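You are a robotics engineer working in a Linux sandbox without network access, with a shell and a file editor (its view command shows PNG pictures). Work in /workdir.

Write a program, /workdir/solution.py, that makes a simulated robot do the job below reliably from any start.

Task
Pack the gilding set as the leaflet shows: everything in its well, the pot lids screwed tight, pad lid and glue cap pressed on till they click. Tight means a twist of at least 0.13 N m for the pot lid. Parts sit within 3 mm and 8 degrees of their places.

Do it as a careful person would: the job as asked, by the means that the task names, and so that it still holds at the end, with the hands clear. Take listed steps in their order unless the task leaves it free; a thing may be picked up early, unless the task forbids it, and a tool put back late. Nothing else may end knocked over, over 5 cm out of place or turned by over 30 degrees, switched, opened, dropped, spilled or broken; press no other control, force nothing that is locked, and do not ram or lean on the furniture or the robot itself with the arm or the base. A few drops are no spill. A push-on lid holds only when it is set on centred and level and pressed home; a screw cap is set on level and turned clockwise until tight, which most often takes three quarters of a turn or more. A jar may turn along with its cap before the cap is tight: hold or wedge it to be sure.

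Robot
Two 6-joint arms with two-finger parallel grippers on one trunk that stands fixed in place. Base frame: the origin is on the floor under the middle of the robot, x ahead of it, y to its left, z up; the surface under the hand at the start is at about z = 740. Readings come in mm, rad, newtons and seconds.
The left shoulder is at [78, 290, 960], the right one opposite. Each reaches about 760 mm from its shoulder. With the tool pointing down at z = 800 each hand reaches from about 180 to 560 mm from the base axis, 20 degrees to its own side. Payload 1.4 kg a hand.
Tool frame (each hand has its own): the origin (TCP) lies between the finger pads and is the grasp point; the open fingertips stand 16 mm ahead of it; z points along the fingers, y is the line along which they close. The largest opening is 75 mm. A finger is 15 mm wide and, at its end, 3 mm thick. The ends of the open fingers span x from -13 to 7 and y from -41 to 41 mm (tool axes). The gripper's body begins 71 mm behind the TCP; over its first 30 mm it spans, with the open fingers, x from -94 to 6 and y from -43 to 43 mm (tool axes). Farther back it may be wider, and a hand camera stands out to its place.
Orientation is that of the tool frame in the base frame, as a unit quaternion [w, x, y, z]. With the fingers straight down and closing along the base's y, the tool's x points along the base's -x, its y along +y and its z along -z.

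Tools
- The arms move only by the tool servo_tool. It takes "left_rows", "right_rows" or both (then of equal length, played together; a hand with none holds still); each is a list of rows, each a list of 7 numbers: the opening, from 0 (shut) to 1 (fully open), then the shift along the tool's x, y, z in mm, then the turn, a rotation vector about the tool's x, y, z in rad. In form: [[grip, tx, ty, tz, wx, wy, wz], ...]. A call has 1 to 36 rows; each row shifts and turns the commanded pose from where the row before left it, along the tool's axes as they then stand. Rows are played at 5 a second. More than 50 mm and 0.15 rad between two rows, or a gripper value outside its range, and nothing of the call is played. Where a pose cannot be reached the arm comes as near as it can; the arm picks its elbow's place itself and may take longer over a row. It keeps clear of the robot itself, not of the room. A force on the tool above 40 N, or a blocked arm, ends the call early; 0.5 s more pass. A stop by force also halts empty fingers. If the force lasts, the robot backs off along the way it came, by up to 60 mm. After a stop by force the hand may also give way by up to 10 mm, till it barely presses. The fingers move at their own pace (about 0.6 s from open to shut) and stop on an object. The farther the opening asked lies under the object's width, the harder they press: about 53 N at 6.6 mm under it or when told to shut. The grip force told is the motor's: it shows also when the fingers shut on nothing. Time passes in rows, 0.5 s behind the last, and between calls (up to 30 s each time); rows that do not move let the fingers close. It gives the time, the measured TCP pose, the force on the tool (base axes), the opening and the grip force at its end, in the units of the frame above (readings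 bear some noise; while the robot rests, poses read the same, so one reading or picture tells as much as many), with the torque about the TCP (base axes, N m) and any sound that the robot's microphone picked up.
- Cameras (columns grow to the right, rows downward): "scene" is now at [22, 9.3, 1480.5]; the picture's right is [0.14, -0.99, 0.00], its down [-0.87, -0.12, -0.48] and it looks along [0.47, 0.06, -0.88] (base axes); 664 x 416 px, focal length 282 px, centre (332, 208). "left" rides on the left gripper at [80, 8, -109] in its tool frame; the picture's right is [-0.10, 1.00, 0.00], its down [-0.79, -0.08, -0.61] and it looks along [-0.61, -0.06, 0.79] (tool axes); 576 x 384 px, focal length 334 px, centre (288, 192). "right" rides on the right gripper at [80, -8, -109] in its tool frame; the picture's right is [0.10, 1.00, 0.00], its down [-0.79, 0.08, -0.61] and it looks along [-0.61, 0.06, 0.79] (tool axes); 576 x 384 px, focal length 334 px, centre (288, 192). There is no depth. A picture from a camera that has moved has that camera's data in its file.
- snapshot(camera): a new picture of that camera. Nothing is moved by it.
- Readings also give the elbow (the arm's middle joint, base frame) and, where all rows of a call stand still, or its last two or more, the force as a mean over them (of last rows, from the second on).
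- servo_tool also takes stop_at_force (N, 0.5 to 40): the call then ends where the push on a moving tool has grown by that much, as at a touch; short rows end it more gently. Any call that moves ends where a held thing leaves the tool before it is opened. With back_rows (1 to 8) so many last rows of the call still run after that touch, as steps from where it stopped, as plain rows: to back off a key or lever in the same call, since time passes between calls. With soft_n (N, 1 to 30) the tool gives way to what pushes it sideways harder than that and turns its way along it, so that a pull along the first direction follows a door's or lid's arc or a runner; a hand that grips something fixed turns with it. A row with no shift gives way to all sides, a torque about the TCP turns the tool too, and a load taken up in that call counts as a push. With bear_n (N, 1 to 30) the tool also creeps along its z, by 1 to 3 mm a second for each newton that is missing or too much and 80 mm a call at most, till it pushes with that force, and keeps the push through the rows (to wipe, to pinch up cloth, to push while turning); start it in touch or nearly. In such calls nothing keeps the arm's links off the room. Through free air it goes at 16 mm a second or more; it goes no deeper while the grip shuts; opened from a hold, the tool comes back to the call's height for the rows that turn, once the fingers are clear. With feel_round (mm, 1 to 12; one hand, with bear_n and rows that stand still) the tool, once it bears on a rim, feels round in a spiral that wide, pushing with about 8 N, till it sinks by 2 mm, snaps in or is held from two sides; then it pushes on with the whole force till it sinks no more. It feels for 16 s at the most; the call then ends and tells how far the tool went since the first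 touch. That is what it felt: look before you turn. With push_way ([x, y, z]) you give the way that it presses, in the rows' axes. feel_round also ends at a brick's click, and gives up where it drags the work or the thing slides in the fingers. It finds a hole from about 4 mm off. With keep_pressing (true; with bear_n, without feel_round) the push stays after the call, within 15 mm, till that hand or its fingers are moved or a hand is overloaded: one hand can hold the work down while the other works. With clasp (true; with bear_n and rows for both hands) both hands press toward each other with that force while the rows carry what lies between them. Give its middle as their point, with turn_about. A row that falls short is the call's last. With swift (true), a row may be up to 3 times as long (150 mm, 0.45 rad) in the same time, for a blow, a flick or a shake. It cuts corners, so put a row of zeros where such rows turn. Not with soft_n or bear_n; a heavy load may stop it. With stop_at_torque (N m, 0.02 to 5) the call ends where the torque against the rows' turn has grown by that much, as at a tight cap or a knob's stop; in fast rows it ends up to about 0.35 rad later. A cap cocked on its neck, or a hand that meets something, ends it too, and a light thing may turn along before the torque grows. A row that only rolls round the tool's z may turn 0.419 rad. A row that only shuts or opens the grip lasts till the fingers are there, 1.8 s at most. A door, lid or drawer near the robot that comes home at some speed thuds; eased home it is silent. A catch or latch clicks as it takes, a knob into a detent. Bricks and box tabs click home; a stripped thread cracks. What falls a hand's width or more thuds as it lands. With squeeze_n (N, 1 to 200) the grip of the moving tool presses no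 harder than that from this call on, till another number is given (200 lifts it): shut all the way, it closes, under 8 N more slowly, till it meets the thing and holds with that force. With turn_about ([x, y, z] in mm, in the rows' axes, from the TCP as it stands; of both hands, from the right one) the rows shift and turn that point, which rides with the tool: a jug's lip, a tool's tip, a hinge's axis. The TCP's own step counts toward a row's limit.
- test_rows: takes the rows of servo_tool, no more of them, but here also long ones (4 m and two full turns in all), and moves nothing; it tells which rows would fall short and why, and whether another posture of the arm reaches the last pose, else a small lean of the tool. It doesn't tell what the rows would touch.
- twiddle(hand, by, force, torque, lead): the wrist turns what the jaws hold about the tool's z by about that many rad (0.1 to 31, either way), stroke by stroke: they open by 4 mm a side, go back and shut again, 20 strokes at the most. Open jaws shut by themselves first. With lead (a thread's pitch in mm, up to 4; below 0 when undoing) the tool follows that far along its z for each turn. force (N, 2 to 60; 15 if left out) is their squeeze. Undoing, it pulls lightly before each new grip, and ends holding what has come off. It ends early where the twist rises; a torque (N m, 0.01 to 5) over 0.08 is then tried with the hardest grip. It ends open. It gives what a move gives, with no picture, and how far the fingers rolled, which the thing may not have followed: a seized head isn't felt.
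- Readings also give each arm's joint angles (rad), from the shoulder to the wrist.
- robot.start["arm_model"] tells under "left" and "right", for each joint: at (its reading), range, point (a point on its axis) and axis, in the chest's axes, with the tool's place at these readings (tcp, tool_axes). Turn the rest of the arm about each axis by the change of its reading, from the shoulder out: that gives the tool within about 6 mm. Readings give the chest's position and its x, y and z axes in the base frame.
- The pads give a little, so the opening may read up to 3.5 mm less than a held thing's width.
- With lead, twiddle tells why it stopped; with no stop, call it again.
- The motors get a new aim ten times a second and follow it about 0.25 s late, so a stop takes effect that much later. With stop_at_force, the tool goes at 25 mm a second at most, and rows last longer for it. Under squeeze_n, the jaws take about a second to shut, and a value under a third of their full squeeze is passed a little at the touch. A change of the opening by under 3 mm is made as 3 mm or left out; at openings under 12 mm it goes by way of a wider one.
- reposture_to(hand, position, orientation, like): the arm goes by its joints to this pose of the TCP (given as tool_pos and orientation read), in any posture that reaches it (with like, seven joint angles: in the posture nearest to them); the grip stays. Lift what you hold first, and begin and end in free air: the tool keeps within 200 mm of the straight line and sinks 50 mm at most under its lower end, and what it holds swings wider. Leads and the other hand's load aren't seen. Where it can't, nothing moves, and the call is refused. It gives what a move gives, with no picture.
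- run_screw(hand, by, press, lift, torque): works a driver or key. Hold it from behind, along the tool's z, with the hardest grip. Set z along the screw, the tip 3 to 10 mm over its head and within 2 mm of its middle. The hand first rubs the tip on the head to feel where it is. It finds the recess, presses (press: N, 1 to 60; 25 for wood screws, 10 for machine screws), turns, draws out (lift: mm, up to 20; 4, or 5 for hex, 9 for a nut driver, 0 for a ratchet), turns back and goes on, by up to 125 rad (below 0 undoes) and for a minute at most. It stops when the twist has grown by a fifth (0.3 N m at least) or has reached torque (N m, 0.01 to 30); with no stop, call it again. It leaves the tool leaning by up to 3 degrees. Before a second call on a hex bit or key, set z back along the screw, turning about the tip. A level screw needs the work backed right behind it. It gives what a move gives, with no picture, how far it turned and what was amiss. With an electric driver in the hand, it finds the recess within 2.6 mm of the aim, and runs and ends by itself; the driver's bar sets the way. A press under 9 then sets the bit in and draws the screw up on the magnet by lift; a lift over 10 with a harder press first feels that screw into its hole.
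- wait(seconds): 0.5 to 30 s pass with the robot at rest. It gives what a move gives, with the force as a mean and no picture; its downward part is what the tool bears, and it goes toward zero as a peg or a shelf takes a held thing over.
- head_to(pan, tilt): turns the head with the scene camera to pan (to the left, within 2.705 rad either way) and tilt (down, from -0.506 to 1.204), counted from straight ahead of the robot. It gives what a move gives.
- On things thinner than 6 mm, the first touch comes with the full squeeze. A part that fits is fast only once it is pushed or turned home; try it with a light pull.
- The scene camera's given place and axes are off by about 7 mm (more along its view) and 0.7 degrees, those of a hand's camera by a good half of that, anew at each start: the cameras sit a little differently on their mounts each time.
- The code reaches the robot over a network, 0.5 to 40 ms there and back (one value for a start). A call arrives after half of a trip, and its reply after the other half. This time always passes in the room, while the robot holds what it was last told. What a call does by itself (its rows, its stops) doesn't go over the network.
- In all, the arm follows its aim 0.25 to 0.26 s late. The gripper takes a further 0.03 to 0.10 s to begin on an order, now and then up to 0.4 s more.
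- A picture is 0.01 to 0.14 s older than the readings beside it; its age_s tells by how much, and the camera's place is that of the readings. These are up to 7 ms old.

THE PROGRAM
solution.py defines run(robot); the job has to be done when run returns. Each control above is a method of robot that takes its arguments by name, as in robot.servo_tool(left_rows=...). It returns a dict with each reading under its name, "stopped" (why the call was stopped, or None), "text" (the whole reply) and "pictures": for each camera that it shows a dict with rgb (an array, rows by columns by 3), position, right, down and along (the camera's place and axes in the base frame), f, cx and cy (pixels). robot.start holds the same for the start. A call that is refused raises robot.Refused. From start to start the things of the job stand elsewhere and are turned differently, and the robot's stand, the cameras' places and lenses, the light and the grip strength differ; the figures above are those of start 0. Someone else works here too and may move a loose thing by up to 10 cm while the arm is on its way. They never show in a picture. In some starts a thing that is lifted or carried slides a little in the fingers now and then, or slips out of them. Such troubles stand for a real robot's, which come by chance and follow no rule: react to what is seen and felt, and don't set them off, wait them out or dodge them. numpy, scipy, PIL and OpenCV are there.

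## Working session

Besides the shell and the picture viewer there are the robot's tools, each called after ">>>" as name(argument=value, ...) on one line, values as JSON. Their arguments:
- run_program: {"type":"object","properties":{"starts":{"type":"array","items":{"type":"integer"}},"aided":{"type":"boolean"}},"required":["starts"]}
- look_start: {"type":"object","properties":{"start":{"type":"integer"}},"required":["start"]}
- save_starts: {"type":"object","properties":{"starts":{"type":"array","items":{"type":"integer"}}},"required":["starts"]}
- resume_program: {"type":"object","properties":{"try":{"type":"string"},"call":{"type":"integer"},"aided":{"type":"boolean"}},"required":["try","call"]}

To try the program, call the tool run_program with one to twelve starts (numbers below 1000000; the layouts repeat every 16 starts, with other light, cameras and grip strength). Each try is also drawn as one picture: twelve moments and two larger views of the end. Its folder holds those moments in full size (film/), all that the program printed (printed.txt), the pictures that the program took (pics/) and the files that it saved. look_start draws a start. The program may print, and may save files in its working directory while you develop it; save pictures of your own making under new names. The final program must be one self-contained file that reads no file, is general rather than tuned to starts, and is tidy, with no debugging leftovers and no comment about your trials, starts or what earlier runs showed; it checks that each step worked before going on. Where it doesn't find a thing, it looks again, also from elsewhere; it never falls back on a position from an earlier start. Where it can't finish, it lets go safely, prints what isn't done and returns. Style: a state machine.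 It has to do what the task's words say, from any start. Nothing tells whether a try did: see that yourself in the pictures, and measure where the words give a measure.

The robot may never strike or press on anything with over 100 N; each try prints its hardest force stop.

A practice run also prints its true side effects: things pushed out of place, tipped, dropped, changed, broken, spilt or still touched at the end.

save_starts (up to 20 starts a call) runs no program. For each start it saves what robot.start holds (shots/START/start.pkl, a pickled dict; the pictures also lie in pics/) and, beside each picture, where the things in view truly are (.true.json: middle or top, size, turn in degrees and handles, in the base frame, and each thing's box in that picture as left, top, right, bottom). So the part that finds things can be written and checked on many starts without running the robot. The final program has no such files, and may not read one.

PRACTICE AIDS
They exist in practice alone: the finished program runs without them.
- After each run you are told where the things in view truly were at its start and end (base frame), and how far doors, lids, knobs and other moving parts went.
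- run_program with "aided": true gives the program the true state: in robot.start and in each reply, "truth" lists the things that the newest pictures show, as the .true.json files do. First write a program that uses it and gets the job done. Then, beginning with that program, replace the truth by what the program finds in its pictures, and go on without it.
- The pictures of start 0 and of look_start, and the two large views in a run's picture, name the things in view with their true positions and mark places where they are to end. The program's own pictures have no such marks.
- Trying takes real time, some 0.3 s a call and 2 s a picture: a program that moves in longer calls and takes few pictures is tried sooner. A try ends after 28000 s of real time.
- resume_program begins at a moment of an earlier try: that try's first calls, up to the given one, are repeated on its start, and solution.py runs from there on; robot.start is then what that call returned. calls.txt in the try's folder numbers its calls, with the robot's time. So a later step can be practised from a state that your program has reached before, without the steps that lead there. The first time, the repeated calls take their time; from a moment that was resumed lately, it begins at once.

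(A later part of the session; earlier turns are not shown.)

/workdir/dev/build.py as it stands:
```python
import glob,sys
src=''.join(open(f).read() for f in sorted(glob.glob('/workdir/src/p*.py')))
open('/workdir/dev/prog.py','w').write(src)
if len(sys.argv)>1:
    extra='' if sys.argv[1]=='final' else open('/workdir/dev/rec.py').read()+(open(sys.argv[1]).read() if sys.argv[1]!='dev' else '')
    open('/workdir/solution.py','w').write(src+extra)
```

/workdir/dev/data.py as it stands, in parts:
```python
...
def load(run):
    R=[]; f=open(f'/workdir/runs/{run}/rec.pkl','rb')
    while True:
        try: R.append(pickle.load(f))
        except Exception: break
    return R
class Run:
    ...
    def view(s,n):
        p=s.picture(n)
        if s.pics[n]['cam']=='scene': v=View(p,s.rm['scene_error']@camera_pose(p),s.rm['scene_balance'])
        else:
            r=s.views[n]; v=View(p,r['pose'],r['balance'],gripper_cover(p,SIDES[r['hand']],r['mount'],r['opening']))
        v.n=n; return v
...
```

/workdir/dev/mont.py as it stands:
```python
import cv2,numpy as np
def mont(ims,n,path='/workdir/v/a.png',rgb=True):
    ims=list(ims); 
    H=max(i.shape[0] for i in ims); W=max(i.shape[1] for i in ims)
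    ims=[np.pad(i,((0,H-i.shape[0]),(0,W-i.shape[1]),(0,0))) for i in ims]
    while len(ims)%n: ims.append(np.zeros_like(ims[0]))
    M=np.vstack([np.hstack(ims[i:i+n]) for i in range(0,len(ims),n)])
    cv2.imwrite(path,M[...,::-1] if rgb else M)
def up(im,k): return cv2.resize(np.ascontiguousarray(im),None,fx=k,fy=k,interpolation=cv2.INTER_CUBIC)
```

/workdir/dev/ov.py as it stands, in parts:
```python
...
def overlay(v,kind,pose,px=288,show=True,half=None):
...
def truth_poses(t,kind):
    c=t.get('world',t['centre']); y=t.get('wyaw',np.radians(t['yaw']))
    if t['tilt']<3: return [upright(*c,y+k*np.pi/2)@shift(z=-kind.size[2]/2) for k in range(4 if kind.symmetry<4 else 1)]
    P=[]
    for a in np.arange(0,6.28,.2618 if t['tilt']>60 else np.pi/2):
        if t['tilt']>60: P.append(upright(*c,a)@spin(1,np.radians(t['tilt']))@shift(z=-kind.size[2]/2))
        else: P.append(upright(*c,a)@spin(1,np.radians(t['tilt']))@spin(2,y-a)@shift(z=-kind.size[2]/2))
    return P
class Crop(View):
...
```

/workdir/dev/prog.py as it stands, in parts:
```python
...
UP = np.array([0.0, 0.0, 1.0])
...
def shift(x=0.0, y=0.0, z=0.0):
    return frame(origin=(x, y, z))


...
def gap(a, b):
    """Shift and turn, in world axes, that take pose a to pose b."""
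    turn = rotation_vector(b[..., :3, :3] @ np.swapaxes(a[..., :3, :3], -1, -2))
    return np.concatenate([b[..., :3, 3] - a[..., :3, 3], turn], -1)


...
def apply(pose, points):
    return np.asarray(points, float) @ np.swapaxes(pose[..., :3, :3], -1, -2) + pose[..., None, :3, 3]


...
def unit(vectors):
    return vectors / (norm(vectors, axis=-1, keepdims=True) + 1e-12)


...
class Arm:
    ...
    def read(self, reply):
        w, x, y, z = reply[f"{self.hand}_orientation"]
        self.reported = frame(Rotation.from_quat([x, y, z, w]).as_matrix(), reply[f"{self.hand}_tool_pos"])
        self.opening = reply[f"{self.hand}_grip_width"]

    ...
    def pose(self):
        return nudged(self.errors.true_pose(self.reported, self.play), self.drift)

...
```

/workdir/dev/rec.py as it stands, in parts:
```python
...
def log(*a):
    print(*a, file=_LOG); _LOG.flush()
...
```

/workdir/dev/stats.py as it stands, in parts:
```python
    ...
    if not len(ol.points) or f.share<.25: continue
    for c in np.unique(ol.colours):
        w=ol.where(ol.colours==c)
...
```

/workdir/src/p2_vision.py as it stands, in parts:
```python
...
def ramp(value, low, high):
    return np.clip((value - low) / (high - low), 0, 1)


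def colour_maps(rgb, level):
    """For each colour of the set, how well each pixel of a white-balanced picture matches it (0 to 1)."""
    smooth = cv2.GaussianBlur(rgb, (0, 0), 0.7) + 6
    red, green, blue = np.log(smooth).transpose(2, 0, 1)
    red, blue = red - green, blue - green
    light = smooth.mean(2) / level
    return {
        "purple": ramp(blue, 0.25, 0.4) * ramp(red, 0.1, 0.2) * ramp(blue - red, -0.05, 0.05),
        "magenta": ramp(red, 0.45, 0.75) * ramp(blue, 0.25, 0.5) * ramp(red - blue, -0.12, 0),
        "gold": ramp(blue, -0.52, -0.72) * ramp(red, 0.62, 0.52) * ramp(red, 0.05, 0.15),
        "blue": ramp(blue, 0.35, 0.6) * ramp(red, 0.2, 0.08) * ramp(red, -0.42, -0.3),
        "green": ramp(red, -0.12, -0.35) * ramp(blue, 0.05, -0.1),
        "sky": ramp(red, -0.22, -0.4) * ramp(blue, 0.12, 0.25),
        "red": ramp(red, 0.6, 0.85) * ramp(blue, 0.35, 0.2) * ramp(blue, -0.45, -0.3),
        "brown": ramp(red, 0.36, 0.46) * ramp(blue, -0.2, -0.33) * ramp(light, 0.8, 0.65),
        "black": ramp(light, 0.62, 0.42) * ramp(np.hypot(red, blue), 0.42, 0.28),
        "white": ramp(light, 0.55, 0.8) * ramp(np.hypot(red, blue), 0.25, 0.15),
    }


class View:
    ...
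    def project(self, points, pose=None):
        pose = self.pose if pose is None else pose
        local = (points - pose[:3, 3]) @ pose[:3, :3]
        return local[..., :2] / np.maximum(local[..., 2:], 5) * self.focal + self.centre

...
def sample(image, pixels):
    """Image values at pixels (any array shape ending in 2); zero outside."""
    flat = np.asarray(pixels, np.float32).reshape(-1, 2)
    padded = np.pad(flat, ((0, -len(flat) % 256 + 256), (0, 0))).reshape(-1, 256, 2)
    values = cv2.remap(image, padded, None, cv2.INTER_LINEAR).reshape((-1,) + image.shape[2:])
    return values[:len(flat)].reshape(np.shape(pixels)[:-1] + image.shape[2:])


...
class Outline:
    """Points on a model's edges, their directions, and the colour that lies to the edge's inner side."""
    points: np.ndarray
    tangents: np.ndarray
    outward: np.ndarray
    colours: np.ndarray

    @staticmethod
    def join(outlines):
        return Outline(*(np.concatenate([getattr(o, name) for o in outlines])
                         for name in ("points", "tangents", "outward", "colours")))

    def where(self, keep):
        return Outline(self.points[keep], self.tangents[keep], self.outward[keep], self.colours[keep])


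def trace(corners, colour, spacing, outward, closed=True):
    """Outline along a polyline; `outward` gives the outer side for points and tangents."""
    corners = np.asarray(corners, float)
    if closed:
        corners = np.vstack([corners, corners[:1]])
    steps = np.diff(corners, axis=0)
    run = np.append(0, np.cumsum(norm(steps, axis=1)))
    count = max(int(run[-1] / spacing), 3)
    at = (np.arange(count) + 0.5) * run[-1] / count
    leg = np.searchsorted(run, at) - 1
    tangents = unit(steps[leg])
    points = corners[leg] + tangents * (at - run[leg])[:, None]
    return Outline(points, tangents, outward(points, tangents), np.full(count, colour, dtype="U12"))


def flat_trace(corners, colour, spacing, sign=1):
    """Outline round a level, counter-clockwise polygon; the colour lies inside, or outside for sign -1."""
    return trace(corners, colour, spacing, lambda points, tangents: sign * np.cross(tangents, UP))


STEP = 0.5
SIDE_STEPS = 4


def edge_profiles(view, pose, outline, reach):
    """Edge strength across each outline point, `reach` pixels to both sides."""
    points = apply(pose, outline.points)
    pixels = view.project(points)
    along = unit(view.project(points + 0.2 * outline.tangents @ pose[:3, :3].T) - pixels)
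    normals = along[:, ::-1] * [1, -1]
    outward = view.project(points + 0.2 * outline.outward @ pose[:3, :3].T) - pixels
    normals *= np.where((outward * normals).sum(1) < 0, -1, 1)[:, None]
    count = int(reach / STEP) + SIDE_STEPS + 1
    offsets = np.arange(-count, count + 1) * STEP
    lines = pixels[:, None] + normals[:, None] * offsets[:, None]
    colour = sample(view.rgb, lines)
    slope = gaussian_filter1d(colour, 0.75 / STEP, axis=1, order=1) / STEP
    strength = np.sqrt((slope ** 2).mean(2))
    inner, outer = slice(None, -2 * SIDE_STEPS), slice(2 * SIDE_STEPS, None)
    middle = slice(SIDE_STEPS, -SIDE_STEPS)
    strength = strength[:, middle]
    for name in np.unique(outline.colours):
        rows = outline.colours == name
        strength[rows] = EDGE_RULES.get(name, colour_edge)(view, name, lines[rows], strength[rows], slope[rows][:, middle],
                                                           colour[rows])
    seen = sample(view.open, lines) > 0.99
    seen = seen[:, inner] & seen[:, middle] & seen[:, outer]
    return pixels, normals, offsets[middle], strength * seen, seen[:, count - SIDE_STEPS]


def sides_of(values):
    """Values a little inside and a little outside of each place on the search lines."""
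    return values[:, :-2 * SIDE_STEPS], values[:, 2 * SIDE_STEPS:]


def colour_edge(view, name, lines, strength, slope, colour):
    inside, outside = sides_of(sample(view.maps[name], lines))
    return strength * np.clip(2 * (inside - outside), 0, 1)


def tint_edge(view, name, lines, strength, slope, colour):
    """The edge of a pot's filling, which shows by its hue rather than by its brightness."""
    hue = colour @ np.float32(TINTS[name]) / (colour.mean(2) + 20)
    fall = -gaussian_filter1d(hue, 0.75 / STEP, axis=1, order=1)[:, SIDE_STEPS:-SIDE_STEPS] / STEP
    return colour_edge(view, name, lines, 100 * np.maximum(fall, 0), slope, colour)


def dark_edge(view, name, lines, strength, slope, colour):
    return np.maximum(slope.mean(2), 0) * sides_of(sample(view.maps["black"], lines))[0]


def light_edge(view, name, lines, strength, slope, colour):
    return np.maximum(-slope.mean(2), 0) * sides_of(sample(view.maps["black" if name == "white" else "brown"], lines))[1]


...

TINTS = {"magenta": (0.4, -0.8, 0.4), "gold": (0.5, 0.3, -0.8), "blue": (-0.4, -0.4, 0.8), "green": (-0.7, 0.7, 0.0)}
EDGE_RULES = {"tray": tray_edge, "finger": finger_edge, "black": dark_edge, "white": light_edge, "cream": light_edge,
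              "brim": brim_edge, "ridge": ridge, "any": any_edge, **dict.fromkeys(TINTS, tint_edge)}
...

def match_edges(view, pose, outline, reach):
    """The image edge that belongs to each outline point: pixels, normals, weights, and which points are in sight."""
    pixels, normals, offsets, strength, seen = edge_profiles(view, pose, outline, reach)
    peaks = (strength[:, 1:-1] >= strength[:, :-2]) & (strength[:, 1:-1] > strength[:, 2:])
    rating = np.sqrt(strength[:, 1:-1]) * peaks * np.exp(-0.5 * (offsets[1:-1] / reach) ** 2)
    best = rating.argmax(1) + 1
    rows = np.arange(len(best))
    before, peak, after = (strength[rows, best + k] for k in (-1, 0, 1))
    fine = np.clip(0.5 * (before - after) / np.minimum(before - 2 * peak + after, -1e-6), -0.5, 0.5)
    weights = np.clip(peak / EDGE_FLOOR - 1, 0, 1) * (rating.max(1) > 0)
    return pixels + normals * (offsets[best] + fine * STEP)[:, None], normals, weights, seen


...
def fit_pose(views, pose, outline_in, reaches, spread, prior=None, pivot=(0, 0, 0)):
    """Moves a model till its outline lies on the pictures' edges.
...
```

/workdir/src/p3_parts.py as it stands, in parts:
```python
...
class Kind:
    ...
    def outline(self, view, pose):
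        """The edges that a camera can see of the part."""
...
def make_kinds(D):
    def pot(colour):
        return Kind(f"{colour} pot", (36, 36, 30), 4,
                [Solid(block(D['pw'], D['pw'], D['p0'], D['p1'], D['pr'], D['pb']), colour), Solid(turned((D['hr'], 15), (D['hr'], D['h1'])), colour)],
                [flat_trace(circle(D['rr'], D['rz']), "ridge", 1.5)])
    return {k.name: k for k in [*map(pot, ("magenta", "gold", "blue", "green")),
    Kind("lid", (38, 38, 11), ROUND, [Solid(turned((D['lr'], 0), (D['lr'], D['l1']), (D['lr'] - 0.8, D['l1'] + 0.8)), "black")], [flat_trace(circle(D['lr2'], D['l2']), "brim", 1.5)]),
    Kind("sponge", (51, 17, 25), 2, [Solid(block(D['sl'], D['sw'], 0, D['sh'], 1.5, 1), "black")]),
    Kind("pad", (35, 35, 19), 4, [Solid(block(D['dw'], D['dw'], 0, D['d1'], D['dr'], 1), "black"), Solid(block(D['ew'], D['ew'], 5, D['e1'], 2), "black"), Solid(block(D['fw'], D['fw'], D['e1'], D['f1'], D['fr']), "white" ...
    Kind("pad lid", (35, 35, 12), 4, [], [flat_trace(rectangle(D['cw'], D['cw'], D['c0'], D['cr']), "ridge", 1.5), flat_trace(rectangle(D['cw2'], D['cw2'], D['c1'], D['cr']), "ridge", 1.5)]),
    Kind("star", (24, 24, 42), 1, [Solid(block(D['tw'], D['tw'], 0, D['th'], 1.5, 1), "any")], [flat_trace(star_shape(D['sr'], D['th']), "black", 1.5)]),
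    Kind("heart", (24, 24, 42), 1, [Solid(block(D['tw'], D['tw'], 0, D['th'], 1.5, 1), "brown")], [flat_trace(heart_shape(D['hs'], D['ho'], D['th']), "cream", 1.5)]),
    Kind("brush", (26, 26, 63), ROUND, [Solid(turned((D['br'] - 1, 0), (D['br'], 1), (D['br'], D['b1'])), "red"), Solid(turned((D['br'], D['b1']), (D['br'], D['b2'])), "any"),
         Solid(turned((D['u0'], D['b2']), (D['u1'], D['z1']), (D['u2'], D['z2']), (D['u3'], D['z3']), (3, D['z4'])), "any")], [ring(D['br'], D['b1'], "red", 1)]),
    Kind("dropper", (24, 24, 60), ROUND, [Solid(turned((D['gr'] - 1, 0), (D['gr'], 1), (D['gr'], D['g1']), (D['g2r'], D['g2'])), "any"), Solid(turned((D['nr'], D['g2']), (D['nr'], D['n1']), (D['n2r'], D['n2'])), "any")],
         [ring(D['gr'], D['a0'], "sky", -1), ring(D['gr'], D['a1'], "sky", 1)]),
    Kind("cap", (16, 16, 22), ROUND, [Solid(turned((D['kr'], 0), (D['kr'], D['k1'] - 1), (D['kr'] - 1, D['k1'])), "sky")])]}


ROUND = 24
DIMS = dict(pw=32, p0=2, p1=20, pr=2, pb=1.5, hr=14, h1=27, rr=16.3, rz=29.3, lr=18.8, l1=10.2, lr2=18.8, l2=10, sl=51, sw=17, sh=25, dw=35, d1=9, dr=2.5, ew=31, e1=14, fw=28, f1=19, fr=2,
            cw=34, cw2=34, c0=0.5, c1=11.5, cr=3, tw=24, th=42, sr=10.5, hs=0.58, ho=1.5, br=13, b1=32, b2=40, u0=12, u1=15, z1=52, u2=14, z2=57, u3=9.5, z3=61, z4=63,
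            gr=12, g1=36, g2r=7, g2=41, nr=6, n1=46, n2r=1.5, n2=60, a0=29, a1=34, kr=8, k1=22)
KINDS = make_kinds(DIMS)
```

```bash
cd /workdir/dev; python - <<'E'
p='/workdir/src/p2_vision.py'; s=open(p).read()
old=s[s.index('        "magenta": ramp'):s.index('        "white": ramp')]
new='''        "magenta": ramp(red, 0.42, 0.6) * ramp(blue, 0.15, 0.3) * ramp(red - blue, -0.1, 0.02),
        "gold": ramp(blue, -0.41, -0.5) * ramp(blue + 1.5 * red, 0.02, -0.06) * ramp(red, 0.08, 0.15),
        "blue": ramp(blue, 0.2, 0.4) * ramp(red, 0.26, 0.19) * ramp(red, -0.27, -0.18),
        "green": ramp(red, -0.06, -0.2) * ramp(blue, 0, -0.12),
        "sky": ramp(red, -0.1, -0.22) * ramp(blue, 0.06, 0.16),
        "red": ramp(red, 0.33, 0.48) * ramp(blue, 0.15, 0.05) * ramp(blue, -0.3, -0.22),
        "brown": ramp(red, 0.24, 0.3) * ramp(blue, -0.18, -0.26) * ramp(blue + 1.5 * red, -0.03, 0.04) * ramp(light, 0.8, 0.65),
        "black": ramp(light, 0.6, 0.4) * ramp(abs(red), 0.3, 0.22),
'''
s=s.replace(old,new)
old=s[s.index('def tint_edge'):s.index('def dark_edge')]
new='''def tint_edge(view, name, lines, strength, slope, colour):
    """The edge of a pot's filling, which shows by its hue rather than by its brightness."""
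    hue = np.log(colour + 6) @ np.float32(TINTS[name])
    fall = -gaussian_filter1d(hue, 0.75 / STEP, axis=1, order=1)[:, SIDE_STEPS:-SIDE_STEPS] / STEP
    return 120 * np.maximum(fall, 0) * np.minimum(3 * sides_of(sample(view.maps[name], lines))[0], 1)


'''
s=s.replace(old,new)
s=s.replace(s[s.index('TINTS = {'):s.index('EDGE_RULES = {')],'TINTS = {"magenta": (0.8, -0.8, 0), "gold": (0.4, 1.0, -1.4), "blue": (-0.6, 0, 0.6), "green": (-1, 1, 0)}\n')
s=s.replace('''    return np.maximum(-slope.mean(2), 0) * sides_of(sample(view.maps["black" if name == "white" else "brown"], lines))[1]''','''    inside, outside = sides_of(colour.mean(2) + 6)
    return np.maximum(-slope.mean(2), 0) * ramp(inside / outside, 1.15, 1.5)''')
s=s.replace('"white": light_edge, "cream": light_edge,','"light": light_edge,')
open(p,'w').write(s)
p='/workdir/src/p3_parts.py'; s=open(p).read()
s=s.replace('"white")','"light")').replace('"cream"','"light"').replace("pw=32, p0=2, p1=20","pw=31.5, p0=2.5, p1=20").replace("hr=14, h1=27","hr=15, h1=28").replace("fw=28","fw=26.5").replace("hs=0.58","hs=0.62").replace("a0=29, a1=34","a0=31, a1=35")
open(p,'w').write(s)
E
python build.py
cat > opt.py <<'E'
from ov import *
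import sys,os,time
obs=pickle.load(open('obs.pkl','rb')); D=dict(DIMS)
G={'pot':'pw p0 p1 pr pb hr h1 rr rz','lid':'lr l1 lr2 l2','sponge':'sl sw sh','pad':'dw d1 dr ew e1 fw f1 fr','pad lid':'cw cw2 c0 c1 cr','star':'sr tw th','heart':'hs ho tw th','brush':'br b1 b2 u0 u1 z1 u2 z2 u3 z3 z4','dropper':'gr g1 g2r g2 nr n1 n2r n2 a0 a1','cap':'kr k1'}
def sp(t): return [1.2,1.2,.5,*[.006 if t['tilt']<3 else .05]*2,.05]
for g in sys.argv[1:]:
    O=[o for o in obs if o['name']==g or g=='pot' and o['name'].endswith(' pot')]
    O=sorted(O,key=lambda o:o['d']+60*(not o['good']))[:26]; K=make_kinds(D)
    for o in O:
        o['v']=Crop(o); k=K[o['name']]
        fs=[(fit_pose([o['v']],P,k.outline,(8,4,2,1.5),np.array(sp(o['t']))*2,pivot=(0,0,k.size[2]/2)),P) for P in truth_poses(o['t'],k)]
        f,P=max(fs,key=lambda f:f[0].count); o['fit']=f.pose; o['prior']=P if o['t']['tilt']<3 else f.pose; o['share']=f.share
    O=[o for o in O if o['share']>.3]
    def score(D,keep=False):
        K=make_kinds(D); tot=0
        for o in O:
            k=K[o['name']]; pv=(0,0,k.size[2]/2); f=fit_pose([o['v']],o['fit'],k.outline,(2,),sp(o['t']),o['prior'],pv)
            ol=k.outline(o['v'],f.pose); t,n,w,seen=match_edges(o['v'],f.pose,ol,2); m=((t-o['v'].project(apply(f.pose,ol.points)))*n).sum(1)
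            tot+=(w*np.exp(-m**2/(2*.6**2))).sum()/max(seen.sum(),1)-.004*np.minimum((gap(f.pose@shift(*pv),o['prior']@shift(*pv))/sp(o['t']))**2,9).sum()
            if keep: o['fit']=f.pose
        return tot/len(O)
    best=score(D,True); b0=best
    for step in (1,.5,.5,.25,.12):
        for key in G[g].split():
            s=step*(.03 if key=='hs' else 1)
            for sg in (1,-1):
                n=0
                while n<3:
                    E=dict(D); E[key]=round(D[key]+sg*s,3)
                    if E[key]<=0 and key not in('c0','ho'): break
                    sc=score(E)
                    if sc<=best+1e-3: break
                    D,best=E,sc; n+=1
                if n: break
        best=score(D,True)
    print(g,len(O),round(b0,3),round(best,3),{k:D[k] for k in G[g].split()},flush=True)
    K=make_kinds(D); pickle.dump([overlay(o['v'],K[o['name']],o['fit']) for o in O[:12:2]],open(f'/tmp/ov_{g}.pkl','wb'))
E
(OMP_NUM_THREADS=1 python opt.py pot lid sponge pad cap > /tmp/o1.txt 2>&1 &  OMP_NUM_THREADS=1 python opt.py "pad lid" star heart brush dropper > /tmp/o2.txt 2>&1; wait); cat /tmp/o1.txt /tmp/o2.txt
python - <<'E'
from mont import *
import pickle
mont(sum([pickle.load(open(f'/tmp/ov_{g}.pkl','rb'))[:6 if g in('pot',) else 3] for g in('pot','lid','pad','star','heart','brush','dropper')],[]),6)
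E
```

```text
pot 24 0.325 0.531 {'pw': 30.5, 'p0': 5.25, 'p1': 20.0, 'pr': 2.25, 'pb': 1.5, 'hr': 14, 'h1': 27.25, 'rr': 15.92, 'rz': 26.8}
lid 26 0.716 0.744 {'lr': 18.43, 'l1': 10.45, 'lr2': 18.8, 'l2': 9.75}
sponge 26 0.845 0.901 {'sl': 51, 'sw': 16.75, 'sh': 24.25}
pad 26 0.647 0.757 {'dw': 34.5, 'd1': 9.62, 'dr': 1.5, 'ew': 31.75, 'e1': 14, 'fw': 26.0, 'f1': 18.0, 'fr': 1.0}
cap 21 0.757 0.797 {'kr': 7.75, 'k1': 21.88}
pad lid 21 0.786 0.813 {'cw': 34.25, 'cw2': 34, 'c0': 1.0, 'c1': 11.5, 'cr': 3}
star 14 0.619 0.662 {'sr': 10.37, 'tw': 23.62, 'th': 42.0}
heart 20 0.707 0.796 {'hs': 0.59, 'ho': 1.0, 'tw': 23.62, 'th': 41.25}
brush 18 0.408 0.643 {'br': 12.5, 'b1': 29.0, 'b2': 42.25, 'u0': 14, 'u1': 15.25, 'z1': 55.13, 'u2': 14.5, 'z2': 58, 'u3': 12.5, 'z3': 61, 'z4': 63}
dropper 25 0.467 0.575 {'gr': 12.12, 'g1': 38, 'g2r': 7.25, 'g2': 43, 'nr': 6, 'n1': 47, 'n2r': 1.5, 'n2': 59.62, 'a0': 31.12, 'a1': 36.37}
```

View /workdir/v/a.png

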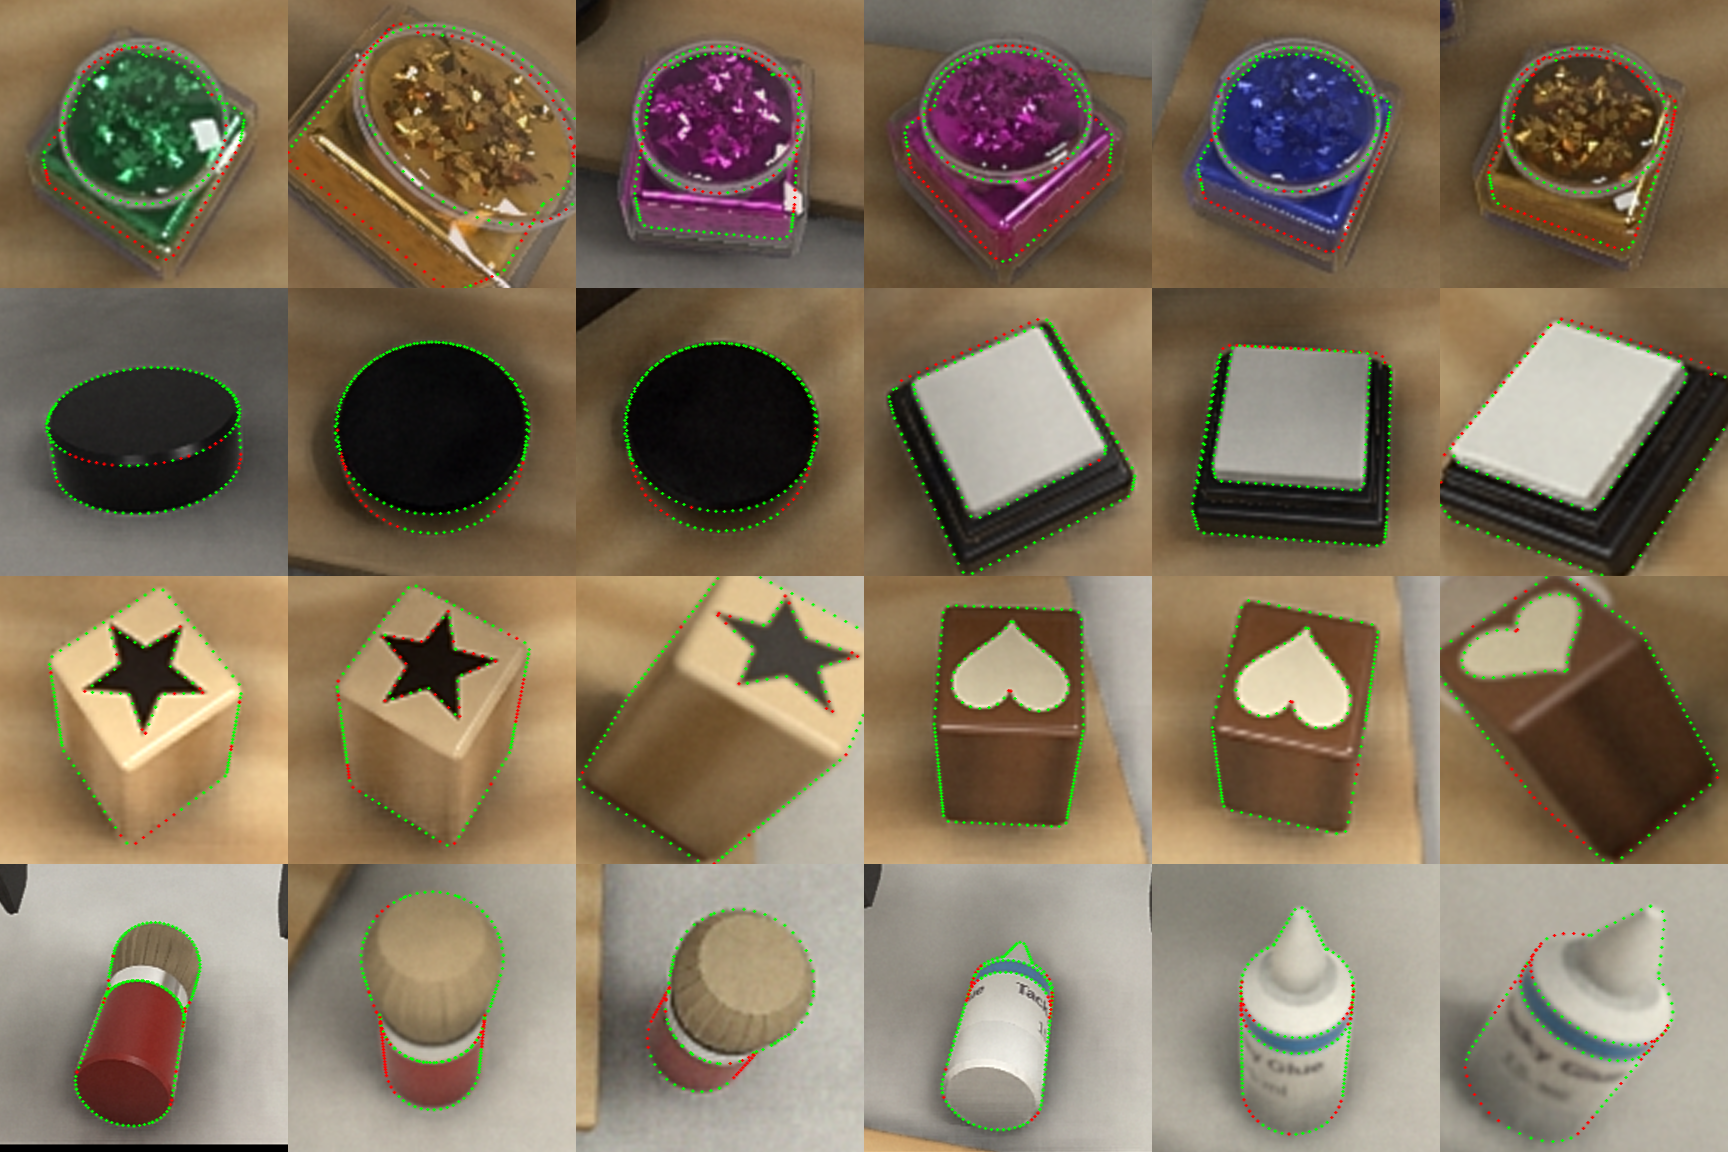

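```bash
cd /workdir/dev; python - <<'E'
p='/workdir/src/p2_vision.py'; s=open(p).read()
old=s[s.index('STEP = 0.5'):s.index('def match_edges')]
new='''STEP = 0.5
SIDE_STEPS = 4
EDGE_FLOOR = 2.5
TINTS = {"magenta": (0.8, -0.8, 0), "gold": (0.4, 1.0, -1.4), "blue": (-0.6, 0, 0.6), "green": (-1, 1, 0)}


def sides_of(values):
    """Values a little inside and a little outside of each place on the search lines."""
    return values[:, :-2 * SIDE_STEPS], values[:, 2 * SIDE_STEPS:]


def change(values, width=0.75, order=1):
    """Slope (or bend) per pixel along the search lines, from inside to outside."""
    return gaussian_filter1d(values, width / STEP, axis=1, order=order)[:, SIDE_STEPS:-SIDE_STEPS] / STEP ** order


def edge_strength(view, rule, lines, pixels_per_mm):
    """How much each place on the search lines looks like the sort of edge that the rule names."""
    colour = sample(view.rgb, lines)
    light = colour.mean(2)
    if rule in ("rim", "neck"):
        width = 1.2 if rule == "rim" else max(1.1, NECK[0] * pixels_per_mm)
        return 1.1 * width ** 2 * np.maximum(-change(colour.min(2), width, 2), 0)
    if rule == "finger":
        return np.maximum(change(light), 0) * (sides_of(light)[0] < 95)
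    if rule == "light":
        inside, outside = sides_of(light + 6)
        return np.maximum(-change(light), 0) * ramp(inside / outside, 1.15, 1.5)
    contrast = np.sqrt((change(colour) ** 2).mean(2))
    if rule == "any":
        return contrast
    inside, outside = sides_of(sample(view.maps[{"tray": "purple", "brim": "black"}.get(rule, rule)], lines))
    if rule == "tray":
        return np.maximum(-change(light), 0) * (inside > 0.5)
    if rule == "black":
        return np.maximum(change(light), 0) * inside
    if rule == "brim":
        return contrast * inside
    if rule in TINTS:
        return 120 * np.maximum(-change(np.log(colour + 6) @ np.float32(TINTS[rule])), 0) * np.minimum(3 * inside, 1)
    return contrast * np.clip(2 * (inside - outside), 0, 1)


NECK = [0.9]


def edge_profiles(view, pose, outline, reach):
    """Edge strength across each outline point, `reach` pixels to both sides."""
    points = apply(pose, outline.points)
    pixels = view.project(points)
    along = unit(view.project(points + 0.2 * outline.tangents @ pose[:3, :3].T) - pixels)
    normals = along[:, ::-1] * [1, -1]
    outward = view.project(points + 0.2 * outline.outward @ pose[:3, :3].T) - pixels
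    normals *= np.where((outward * normals).sum(1) < 0, -1, 1)[:, None]
    count = int(reach / STEP) + 1
    offsets = np.arange(-count - SIDE_STEPS, count + SIDE_STEPS + 1) * STEP
    lines = pixels[:, None] + normals[:, None] * offsets[:, None]
    strength = np.zeros((len(points), 2 * count + 1))
    for rule in set(outline.rules):
        rows = outline.rules == rule
        strength[rows] = edge_strength(view, rule, lines[rows], view.focal / norm(pose[:3, 3] - view.pose[:3, 3]))
    seen = np.logical_and(*sides_of(sample(view.open, lines) > 0.99))
    return pixels, normals, offsets[SIDE_STEPS:-SIDE_STEPS], strength * seen, seen[:, count]


'''
s=s.replace(old,new)
s=s.replace("    colours: np.ndarray","    rules: np.ndarray").replace('"outward", "colours")','"outward", "rules")').replace("self.colours[keep]","self.rules[keep]")
s=s.replace('their directions, and the colour that lies to the edge\'s inner side."""','their directions, their outer sides, and the rule by which each is looked for."""')
s=s.replace("def trace(corners, colour,","def trace(corners, rule,").replace("np.full(count, colour, dtype","np.full(count, rule, dtype").replace("def flat_trace(corners, colour,","def flat_trace(corners, rule,").replace("return trace(corners, colour,","return trace(corners, rule,")
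open(p,'w').write(s)
p='/workdir/src/p3_parts.py'; s=open(p).read()
s=s.replace('''D['rz']), "ridge"''','''D['rz']), "neck"''').replace('"ridge"','"rim"')
s=s.replace("KINDS = make_kinds(DIMS)","""DIMS.update({'pw': 31, 'p0': 3.5, 'p1': 20.0, 'pr': 2.25, 'pb': 1.5, 'hr': 14, 'h1': 27.25, 'rr': 16.3, 'rz': 28.3,'lr': 18.43, 'l1': 10.45, 'lr2': 18.8, 'l2': 9.75,'sl': 51, 'sw': 16.75, 'sh': 24.25,'dw': 34.5, 'd1': 9.62, 'dr': 1.5, 'ew': 31.75, 'e1': 14, 'fw': 26.0, 'f1': 18.0, 'fr': 1.0,'kr': 7.75, 'k1': 21.88,'cw': 34.25, 'cw2': 34, 'c0': 1.0, 'c1': 11.5, 'cr': 3,'sr': 10.37, 'tw': 23.62, 'th': 41.6,'hs': 0.59, 'ho': 1.0,'br': 12.8, 'b1': 29.0, 'b2': 42.25, 'u0': 14, 'u1': 15.25, 'z1': 55.13, 'u2': 14.5, 'z2': 58, 'u3': 12.5, 'z3': 61, 'z4': 63,'gr': 12.12, 'g1': 38, 'g2r': 7.25, 'g2': 43, 'nr': 6, 'n1': 47, 'n2r': 1.5, 'n2': 59.62, 'a0': 31.12, 'a1': 36.37})
KINDS = make_kinds(DIMS)""")
open(p,'w').write(s)
E
python build.py; sed -i 's/ol.colours/ol.rules/g' stats.py
cat > acc.py <<'E'
from ov import *
import sys
obs=pickle.load(open('obs.pkl','rb'))
def acc(g,K,show=True):
    O=[o for o in obs if (o['name']==g or g=='pot' and o['name'].endswith(' pot')) and o['t']['tilt']<3 and o['good']]; E=[]
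    for o in O:
        v=Crop(o); k=K[o['name']]; pv=(0,0,k.size[2]/2)
        f,P=max(((fit_pose([v],P,k.outline,(6,3,2,1.5),[3,3,3,.1,.1,.1],pivot=pv),P) for P in truth_poses(o['t'],k)),key=lambda f:f[0].count)
        if f.share<.3: continue
        e=gap(P@shift(*pv),f.pose@shift(*pv)); R=v.pose[:3,:3]; a=unit(P[:3,3]-v.pose[:3,3]); h=unit(a*[1,1,0]); l=np.cross(UP,h)
        E.append([e[:3]@h,e[:3]@l,e[2],e[:3]@a*150/o['d'],57*e[3:]@l,57*e[3:]@h,57*e[5],f.share])
    E=np.array(E); m=np.median(E,0)
    print(f'{g:8s}',len(O),len(E),'med',m,'mad',np.median(abs(E-m),0)[:7]*1.48)
if __name__=='__main__':
  print('away, side, z, along(scaled), pitch, roll, yaw, share')
  for g in sys.argv[1:] or ('pot','lid','sponge','pad','pad lid','star','heart','brush','dropper'): acc(g,KINDS)
E
python acc.py; python opt.py pot
```

```text
away, side, z, along(scaled), pitch, roll, yaw, share
pot      23 23 med [ 2.31  0.56 -5.37  2.95 -2.29 -0.33  0.08  0.69] mad [1.44 0.77 1.88 1.26 1.8  0.94 1.15]
lid      31 31 med [ 0.96  0.08 -0.81  0.6  -0.07  0.12  0.22  0.86] mad [1.26 0.81 1.04 0.66 2.49 0.68 1.82]
sponge   18 18 med [ 1.89 -0.57 -0.17  0.48  0.22  0.34 -0.11  1.  ] mad [0.69 0.56 0.75 0.68 0.86 0.44 0.45]
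pad      19 19 med [ 0.72  0.1  -0.    0.21 -0.05 -0.2  -0.21  0.8 ] mad [0.71 0.6  0.72 0.48 0.91 0.41 0.47]
pad lid  4 4 med [ 0.67 -0.53  0.43 -0.15  0.54 -0.42 -0.52  0.86] mad [0.66 0.48 0.56 0.18 0.05 0.33 0.34]
star     4 4 med [-0.5  -0.65  1.22 -0.6  -0.44  0.26 -0.01  0.81] mad [0.61 0.83 0.53 0.07 1.25 0.15 0.62]
heart    1 1 med [ 0.88  0.3  -0.79  0.6  -0.67  0.23  0.46  0.88] mad [0. 0. 0. 0. 0. 0. 0.]
brush    4 4 med [ 0.72 -0.08 -0.94  0.75 -0.97 -0.14  0.33  0.47] mad [0.61 0.73 0.37 0.31 1.93 0.25 1.67]
dropper  12 12 med [ 0.71 -0.22  0.2   0.15  0.72  0.17  0.22  0.68] mad [0.72 0.45 0.45 0.44 0.82 0.1  1.18]
pot 24 0.435 0.555 {'pw': 29.75, 'p0': 4.5, 'p1': 20.5, 'pr': 1.0, 'pb': 1.5, 'hr': 14, 'h1': 27.25, 'rr': 15.92, 'rz': 27.3}
```

```bash
cd /workdir; ls -la . src dev runs | head -150; wc -l src/* dev/*.py
```

```text
.:
total 104
drwxr-xr-x  9 agent agent  4096 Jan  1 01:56 .
drwxr-xr-x 22 root  root   4096 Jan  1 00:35 ..
drwxr-xr-x  3 agent agent  4096 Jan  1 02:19 dev
-rw-r--r--  1 agent agent 21468 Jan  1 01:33 layouts.txt
drwxr-xr-x  2 agent agent  4096 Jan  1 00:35 pics
drwxr-xr-x 22 agent agent  4096 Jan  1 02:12 runs
drwxr-xr-x 18 agent agent  4096 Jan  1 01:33 shots
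-rw-r--r--  1 agent agent 42002 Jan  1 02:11 solution.py
drwxr-xr-x  2 agent agent  4096 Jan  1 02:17 src
drwxr-xr-x  3 agent agent  4096 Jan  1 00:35 start0
drwxr-xr-x  2 agent agent  4096 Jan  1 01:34 v

dev:
total 326132
drwxr-xr-x 3 agent agent     4096 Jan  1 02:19 .
drwxr-xr-x 9 agent agent     4096 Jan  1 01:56 ..
drwxr-xr-x 2 agent agent     4096 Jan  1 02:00 __pycache__
-rw-r--r-- 1 agent agent     1008 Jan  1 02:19 acc.py
-rw-r--r-- 1 agent agent     1672 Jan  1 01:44 ba.py
-rw-r--r-- 1 agent agent     2227 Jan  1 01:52 ba2.py
-rw-r--r-- 1 agent agent     4298 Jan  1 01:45 base.py
-rw-r--r-- 1 agent agent      345 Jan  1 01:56 build.py
-rw-r--r-- 1 agent agent 56671769 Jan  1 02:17 close.pkl
-rw-r--r-- 1 agent agent     1504 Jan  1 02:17 conv6.py
-rw-r--r-- 1 agent agent     1889 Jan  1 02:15 data.py
-rw-r--r-- 1 agent agent      972 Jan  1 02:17 dims.py
-rw-r--r-- 1 agent agent      583 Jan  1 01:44 em.py
-rw-r--r-- 1 agent agent     1153 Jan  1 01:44 em2.py
-rw-r--r-- 1 agent agent     1549 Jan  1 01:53 em3.py
-rw-r--r-- 1 agent agent     2375 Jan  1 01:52 em4.py
-rw-r--r-- 1 agent agent     1658 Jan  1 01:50 fing.py
-rw-r--r-- 1 agent agent     4247 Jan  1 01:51 fing2.py
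-rw-r--r-- 1 agent agent     1186 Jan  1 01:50 fl.pkl
-rw-r--r-- 1 agent agent     3918 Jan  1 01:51 fm.pkl
-rw-r--r-- 1 agent agent 45127453 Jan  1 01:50 fp.pkl
-rw-r--r-- 1 agent agent     1391 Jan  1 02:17 gather.py
-rw-r--r-- 1 agent agent      736 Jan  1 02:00 lag.py
-rw-r--r-- 1 agent agent      523 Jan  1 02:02 lag2.py
-rw-r--r-- 1 agent agent     1392 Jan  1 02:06 leaf.py
-rw-r--r-- 1 agent agent      512 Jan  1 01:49 mont.py
-rw-r--r-- 1 agent agent 37788255 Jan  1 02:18 obs.pkl
-rw-r--r-- 1 agent agent     2264 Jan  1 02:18 opt.py
-rw-r--r-- 1 agent agent     1793 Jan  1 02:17 ov.py
-rw-r--r-- 1 agent agent    47418 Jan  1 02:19 prog.py
-rw-r--r-- 1 agent agent     1718 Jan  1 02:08 rec.py
-rw-r--r-- 1 agent agent      160 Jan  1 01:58 show.py
-rw-r--r-- 1 agent agent     1311 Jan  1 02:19 stats.py
-rw-r--r-- 1 agent agent     1279 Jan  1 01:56 t1.py
-rw-r--r-- 1 agent agent 44381630 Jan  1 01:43 tr.pkl
-rw-r--r-- 1 agent agent 44379154 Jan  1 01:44 tr2.pkl
-rw-r--r-- 1 agent agent 44379154 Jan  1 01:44 tr3.pkl
-rw-r--r-- 1 agent agent 61022669 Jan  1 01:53 tr4.pkl
-rw-r--r-- 1 agent agent     4768 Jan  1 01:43 traycal.py
-rw-r--r-- 1 agent agent      825 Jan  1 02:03 wb.py
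-rw-r--r-- 1 agent agent     1221 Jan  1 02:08 x_survey.py

runs:
total 88
drwxr-xr-x 22 agent agent 4096 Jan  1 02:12 .
drwxr-xr-x  9 agent agent 4096 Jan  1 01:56 ..
drwxr-xr-x  3 agent agent 4096 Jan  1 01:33 002_start1
drwxr-xr-x  4 agent agent 4096 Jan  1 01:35 003_start10
drwxr-xr-x  4 agent agent 4096 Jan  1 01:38 004_start0
drwxr-xr-x  4 agent agent 4096 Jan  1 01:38 004_start14
drwxr-xr-x  4 agent agent 4096 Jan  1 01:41 005_start0
drwxr-xr-x  4 agent agent 4096 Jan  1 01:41 005_start14
drwxr-xr-x  4 agent agent 4096 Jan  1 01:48 006_start1
drwxr-xr-x  4 agent agent 4096 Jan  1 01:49 006_start4
drwxr-xr-x  4 agent agent 4096 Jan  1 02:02 007_start0
drwxr-xr-x  4 agent agent 4096 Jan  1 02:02 007_start1
drwxr-xr-x  4 agent agent 4096 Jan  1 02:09 008_start0
drwxr-xr-x  4 agent agent 4096 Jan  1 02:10 008_start3
drwxr-xr-x  4 agent agent 4096 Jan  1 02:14 009_start0
drwxr-xr-x  4 agent agent 4096 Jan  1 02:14 009_start1
drwxr-xr-x  4 agent agent 4096 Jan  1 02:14 009_start2
drwxr-xr-x  4 agent agent 4096 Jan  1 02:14 009_start3
drwxr-xr-x  4 agent agent 4096 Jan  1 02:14 009_start4
drwxr-xr-x  4 agent agent 4096 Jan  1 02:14 009_start5
drwxr-xr-x  4 agent agent 4096 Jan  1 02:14 009_start6
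drwxr-xr-x  4 agent agent 4096 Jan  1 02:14 009_start7

src:
total 64
drwxr-xr-x 2 agent agent  4096 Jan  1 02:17 .
drwxr-xr-x 9 agent agent  4096 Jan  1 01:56 ..
-rw-r--r-- 1 agent agent  7891 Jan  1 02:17 p1_geometry.py
-rw-r--r-- 1 agent agent 18076 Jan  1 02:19 p2_vision.py
-rw-r--r-- 1 agent agent  6964 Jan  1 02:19 p3_parts.py
-rw-r--r-- 1 agent agent  4484 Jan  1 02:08 p4_room.py
-rw-r--r-- 1 agent agent  6390 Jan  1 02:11 p5_arm.py
-rw-r--r-- 1 agent agent  3613 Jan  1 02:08 p9_job.py
   193 src/p1_geometry.py
   364 src/p2_vision.py
   106 src/p3_parts.py
    78 src/p4_room.py
   122 src/p5_arm.py
    79 src/p9_job.py
    16 dev/acc.py
    35 dev/ba.py
    37 dev/ba2.py
    85 dev/base.py
     6 dev/build.py
    22 dev/conv6.py
    35 dev/data.py
    16 dev/dims.py
     7 dev/em.py
    21 dev/em2.py
    26 dev/em3.py
    41 dev/em4.py
    24 dev/fing.py
    70 dev/fing2.py
    21 dev/gather.py
    18 dev/lag.py
    10 dev/lag2.py
    21 dev/leaf.py
     9 dev/mont.py
    37 dev/opt.py
    26 dev/ov.py
   942 dev/prog.py
    34 dev/rec.py
     4 dev/show.py
    22 dev/stats.py
    21 dev/t1.py
    84 dev/traycal.py
    14 dev/wb.py
    16 dev/x_survey.py
  2662 total
```

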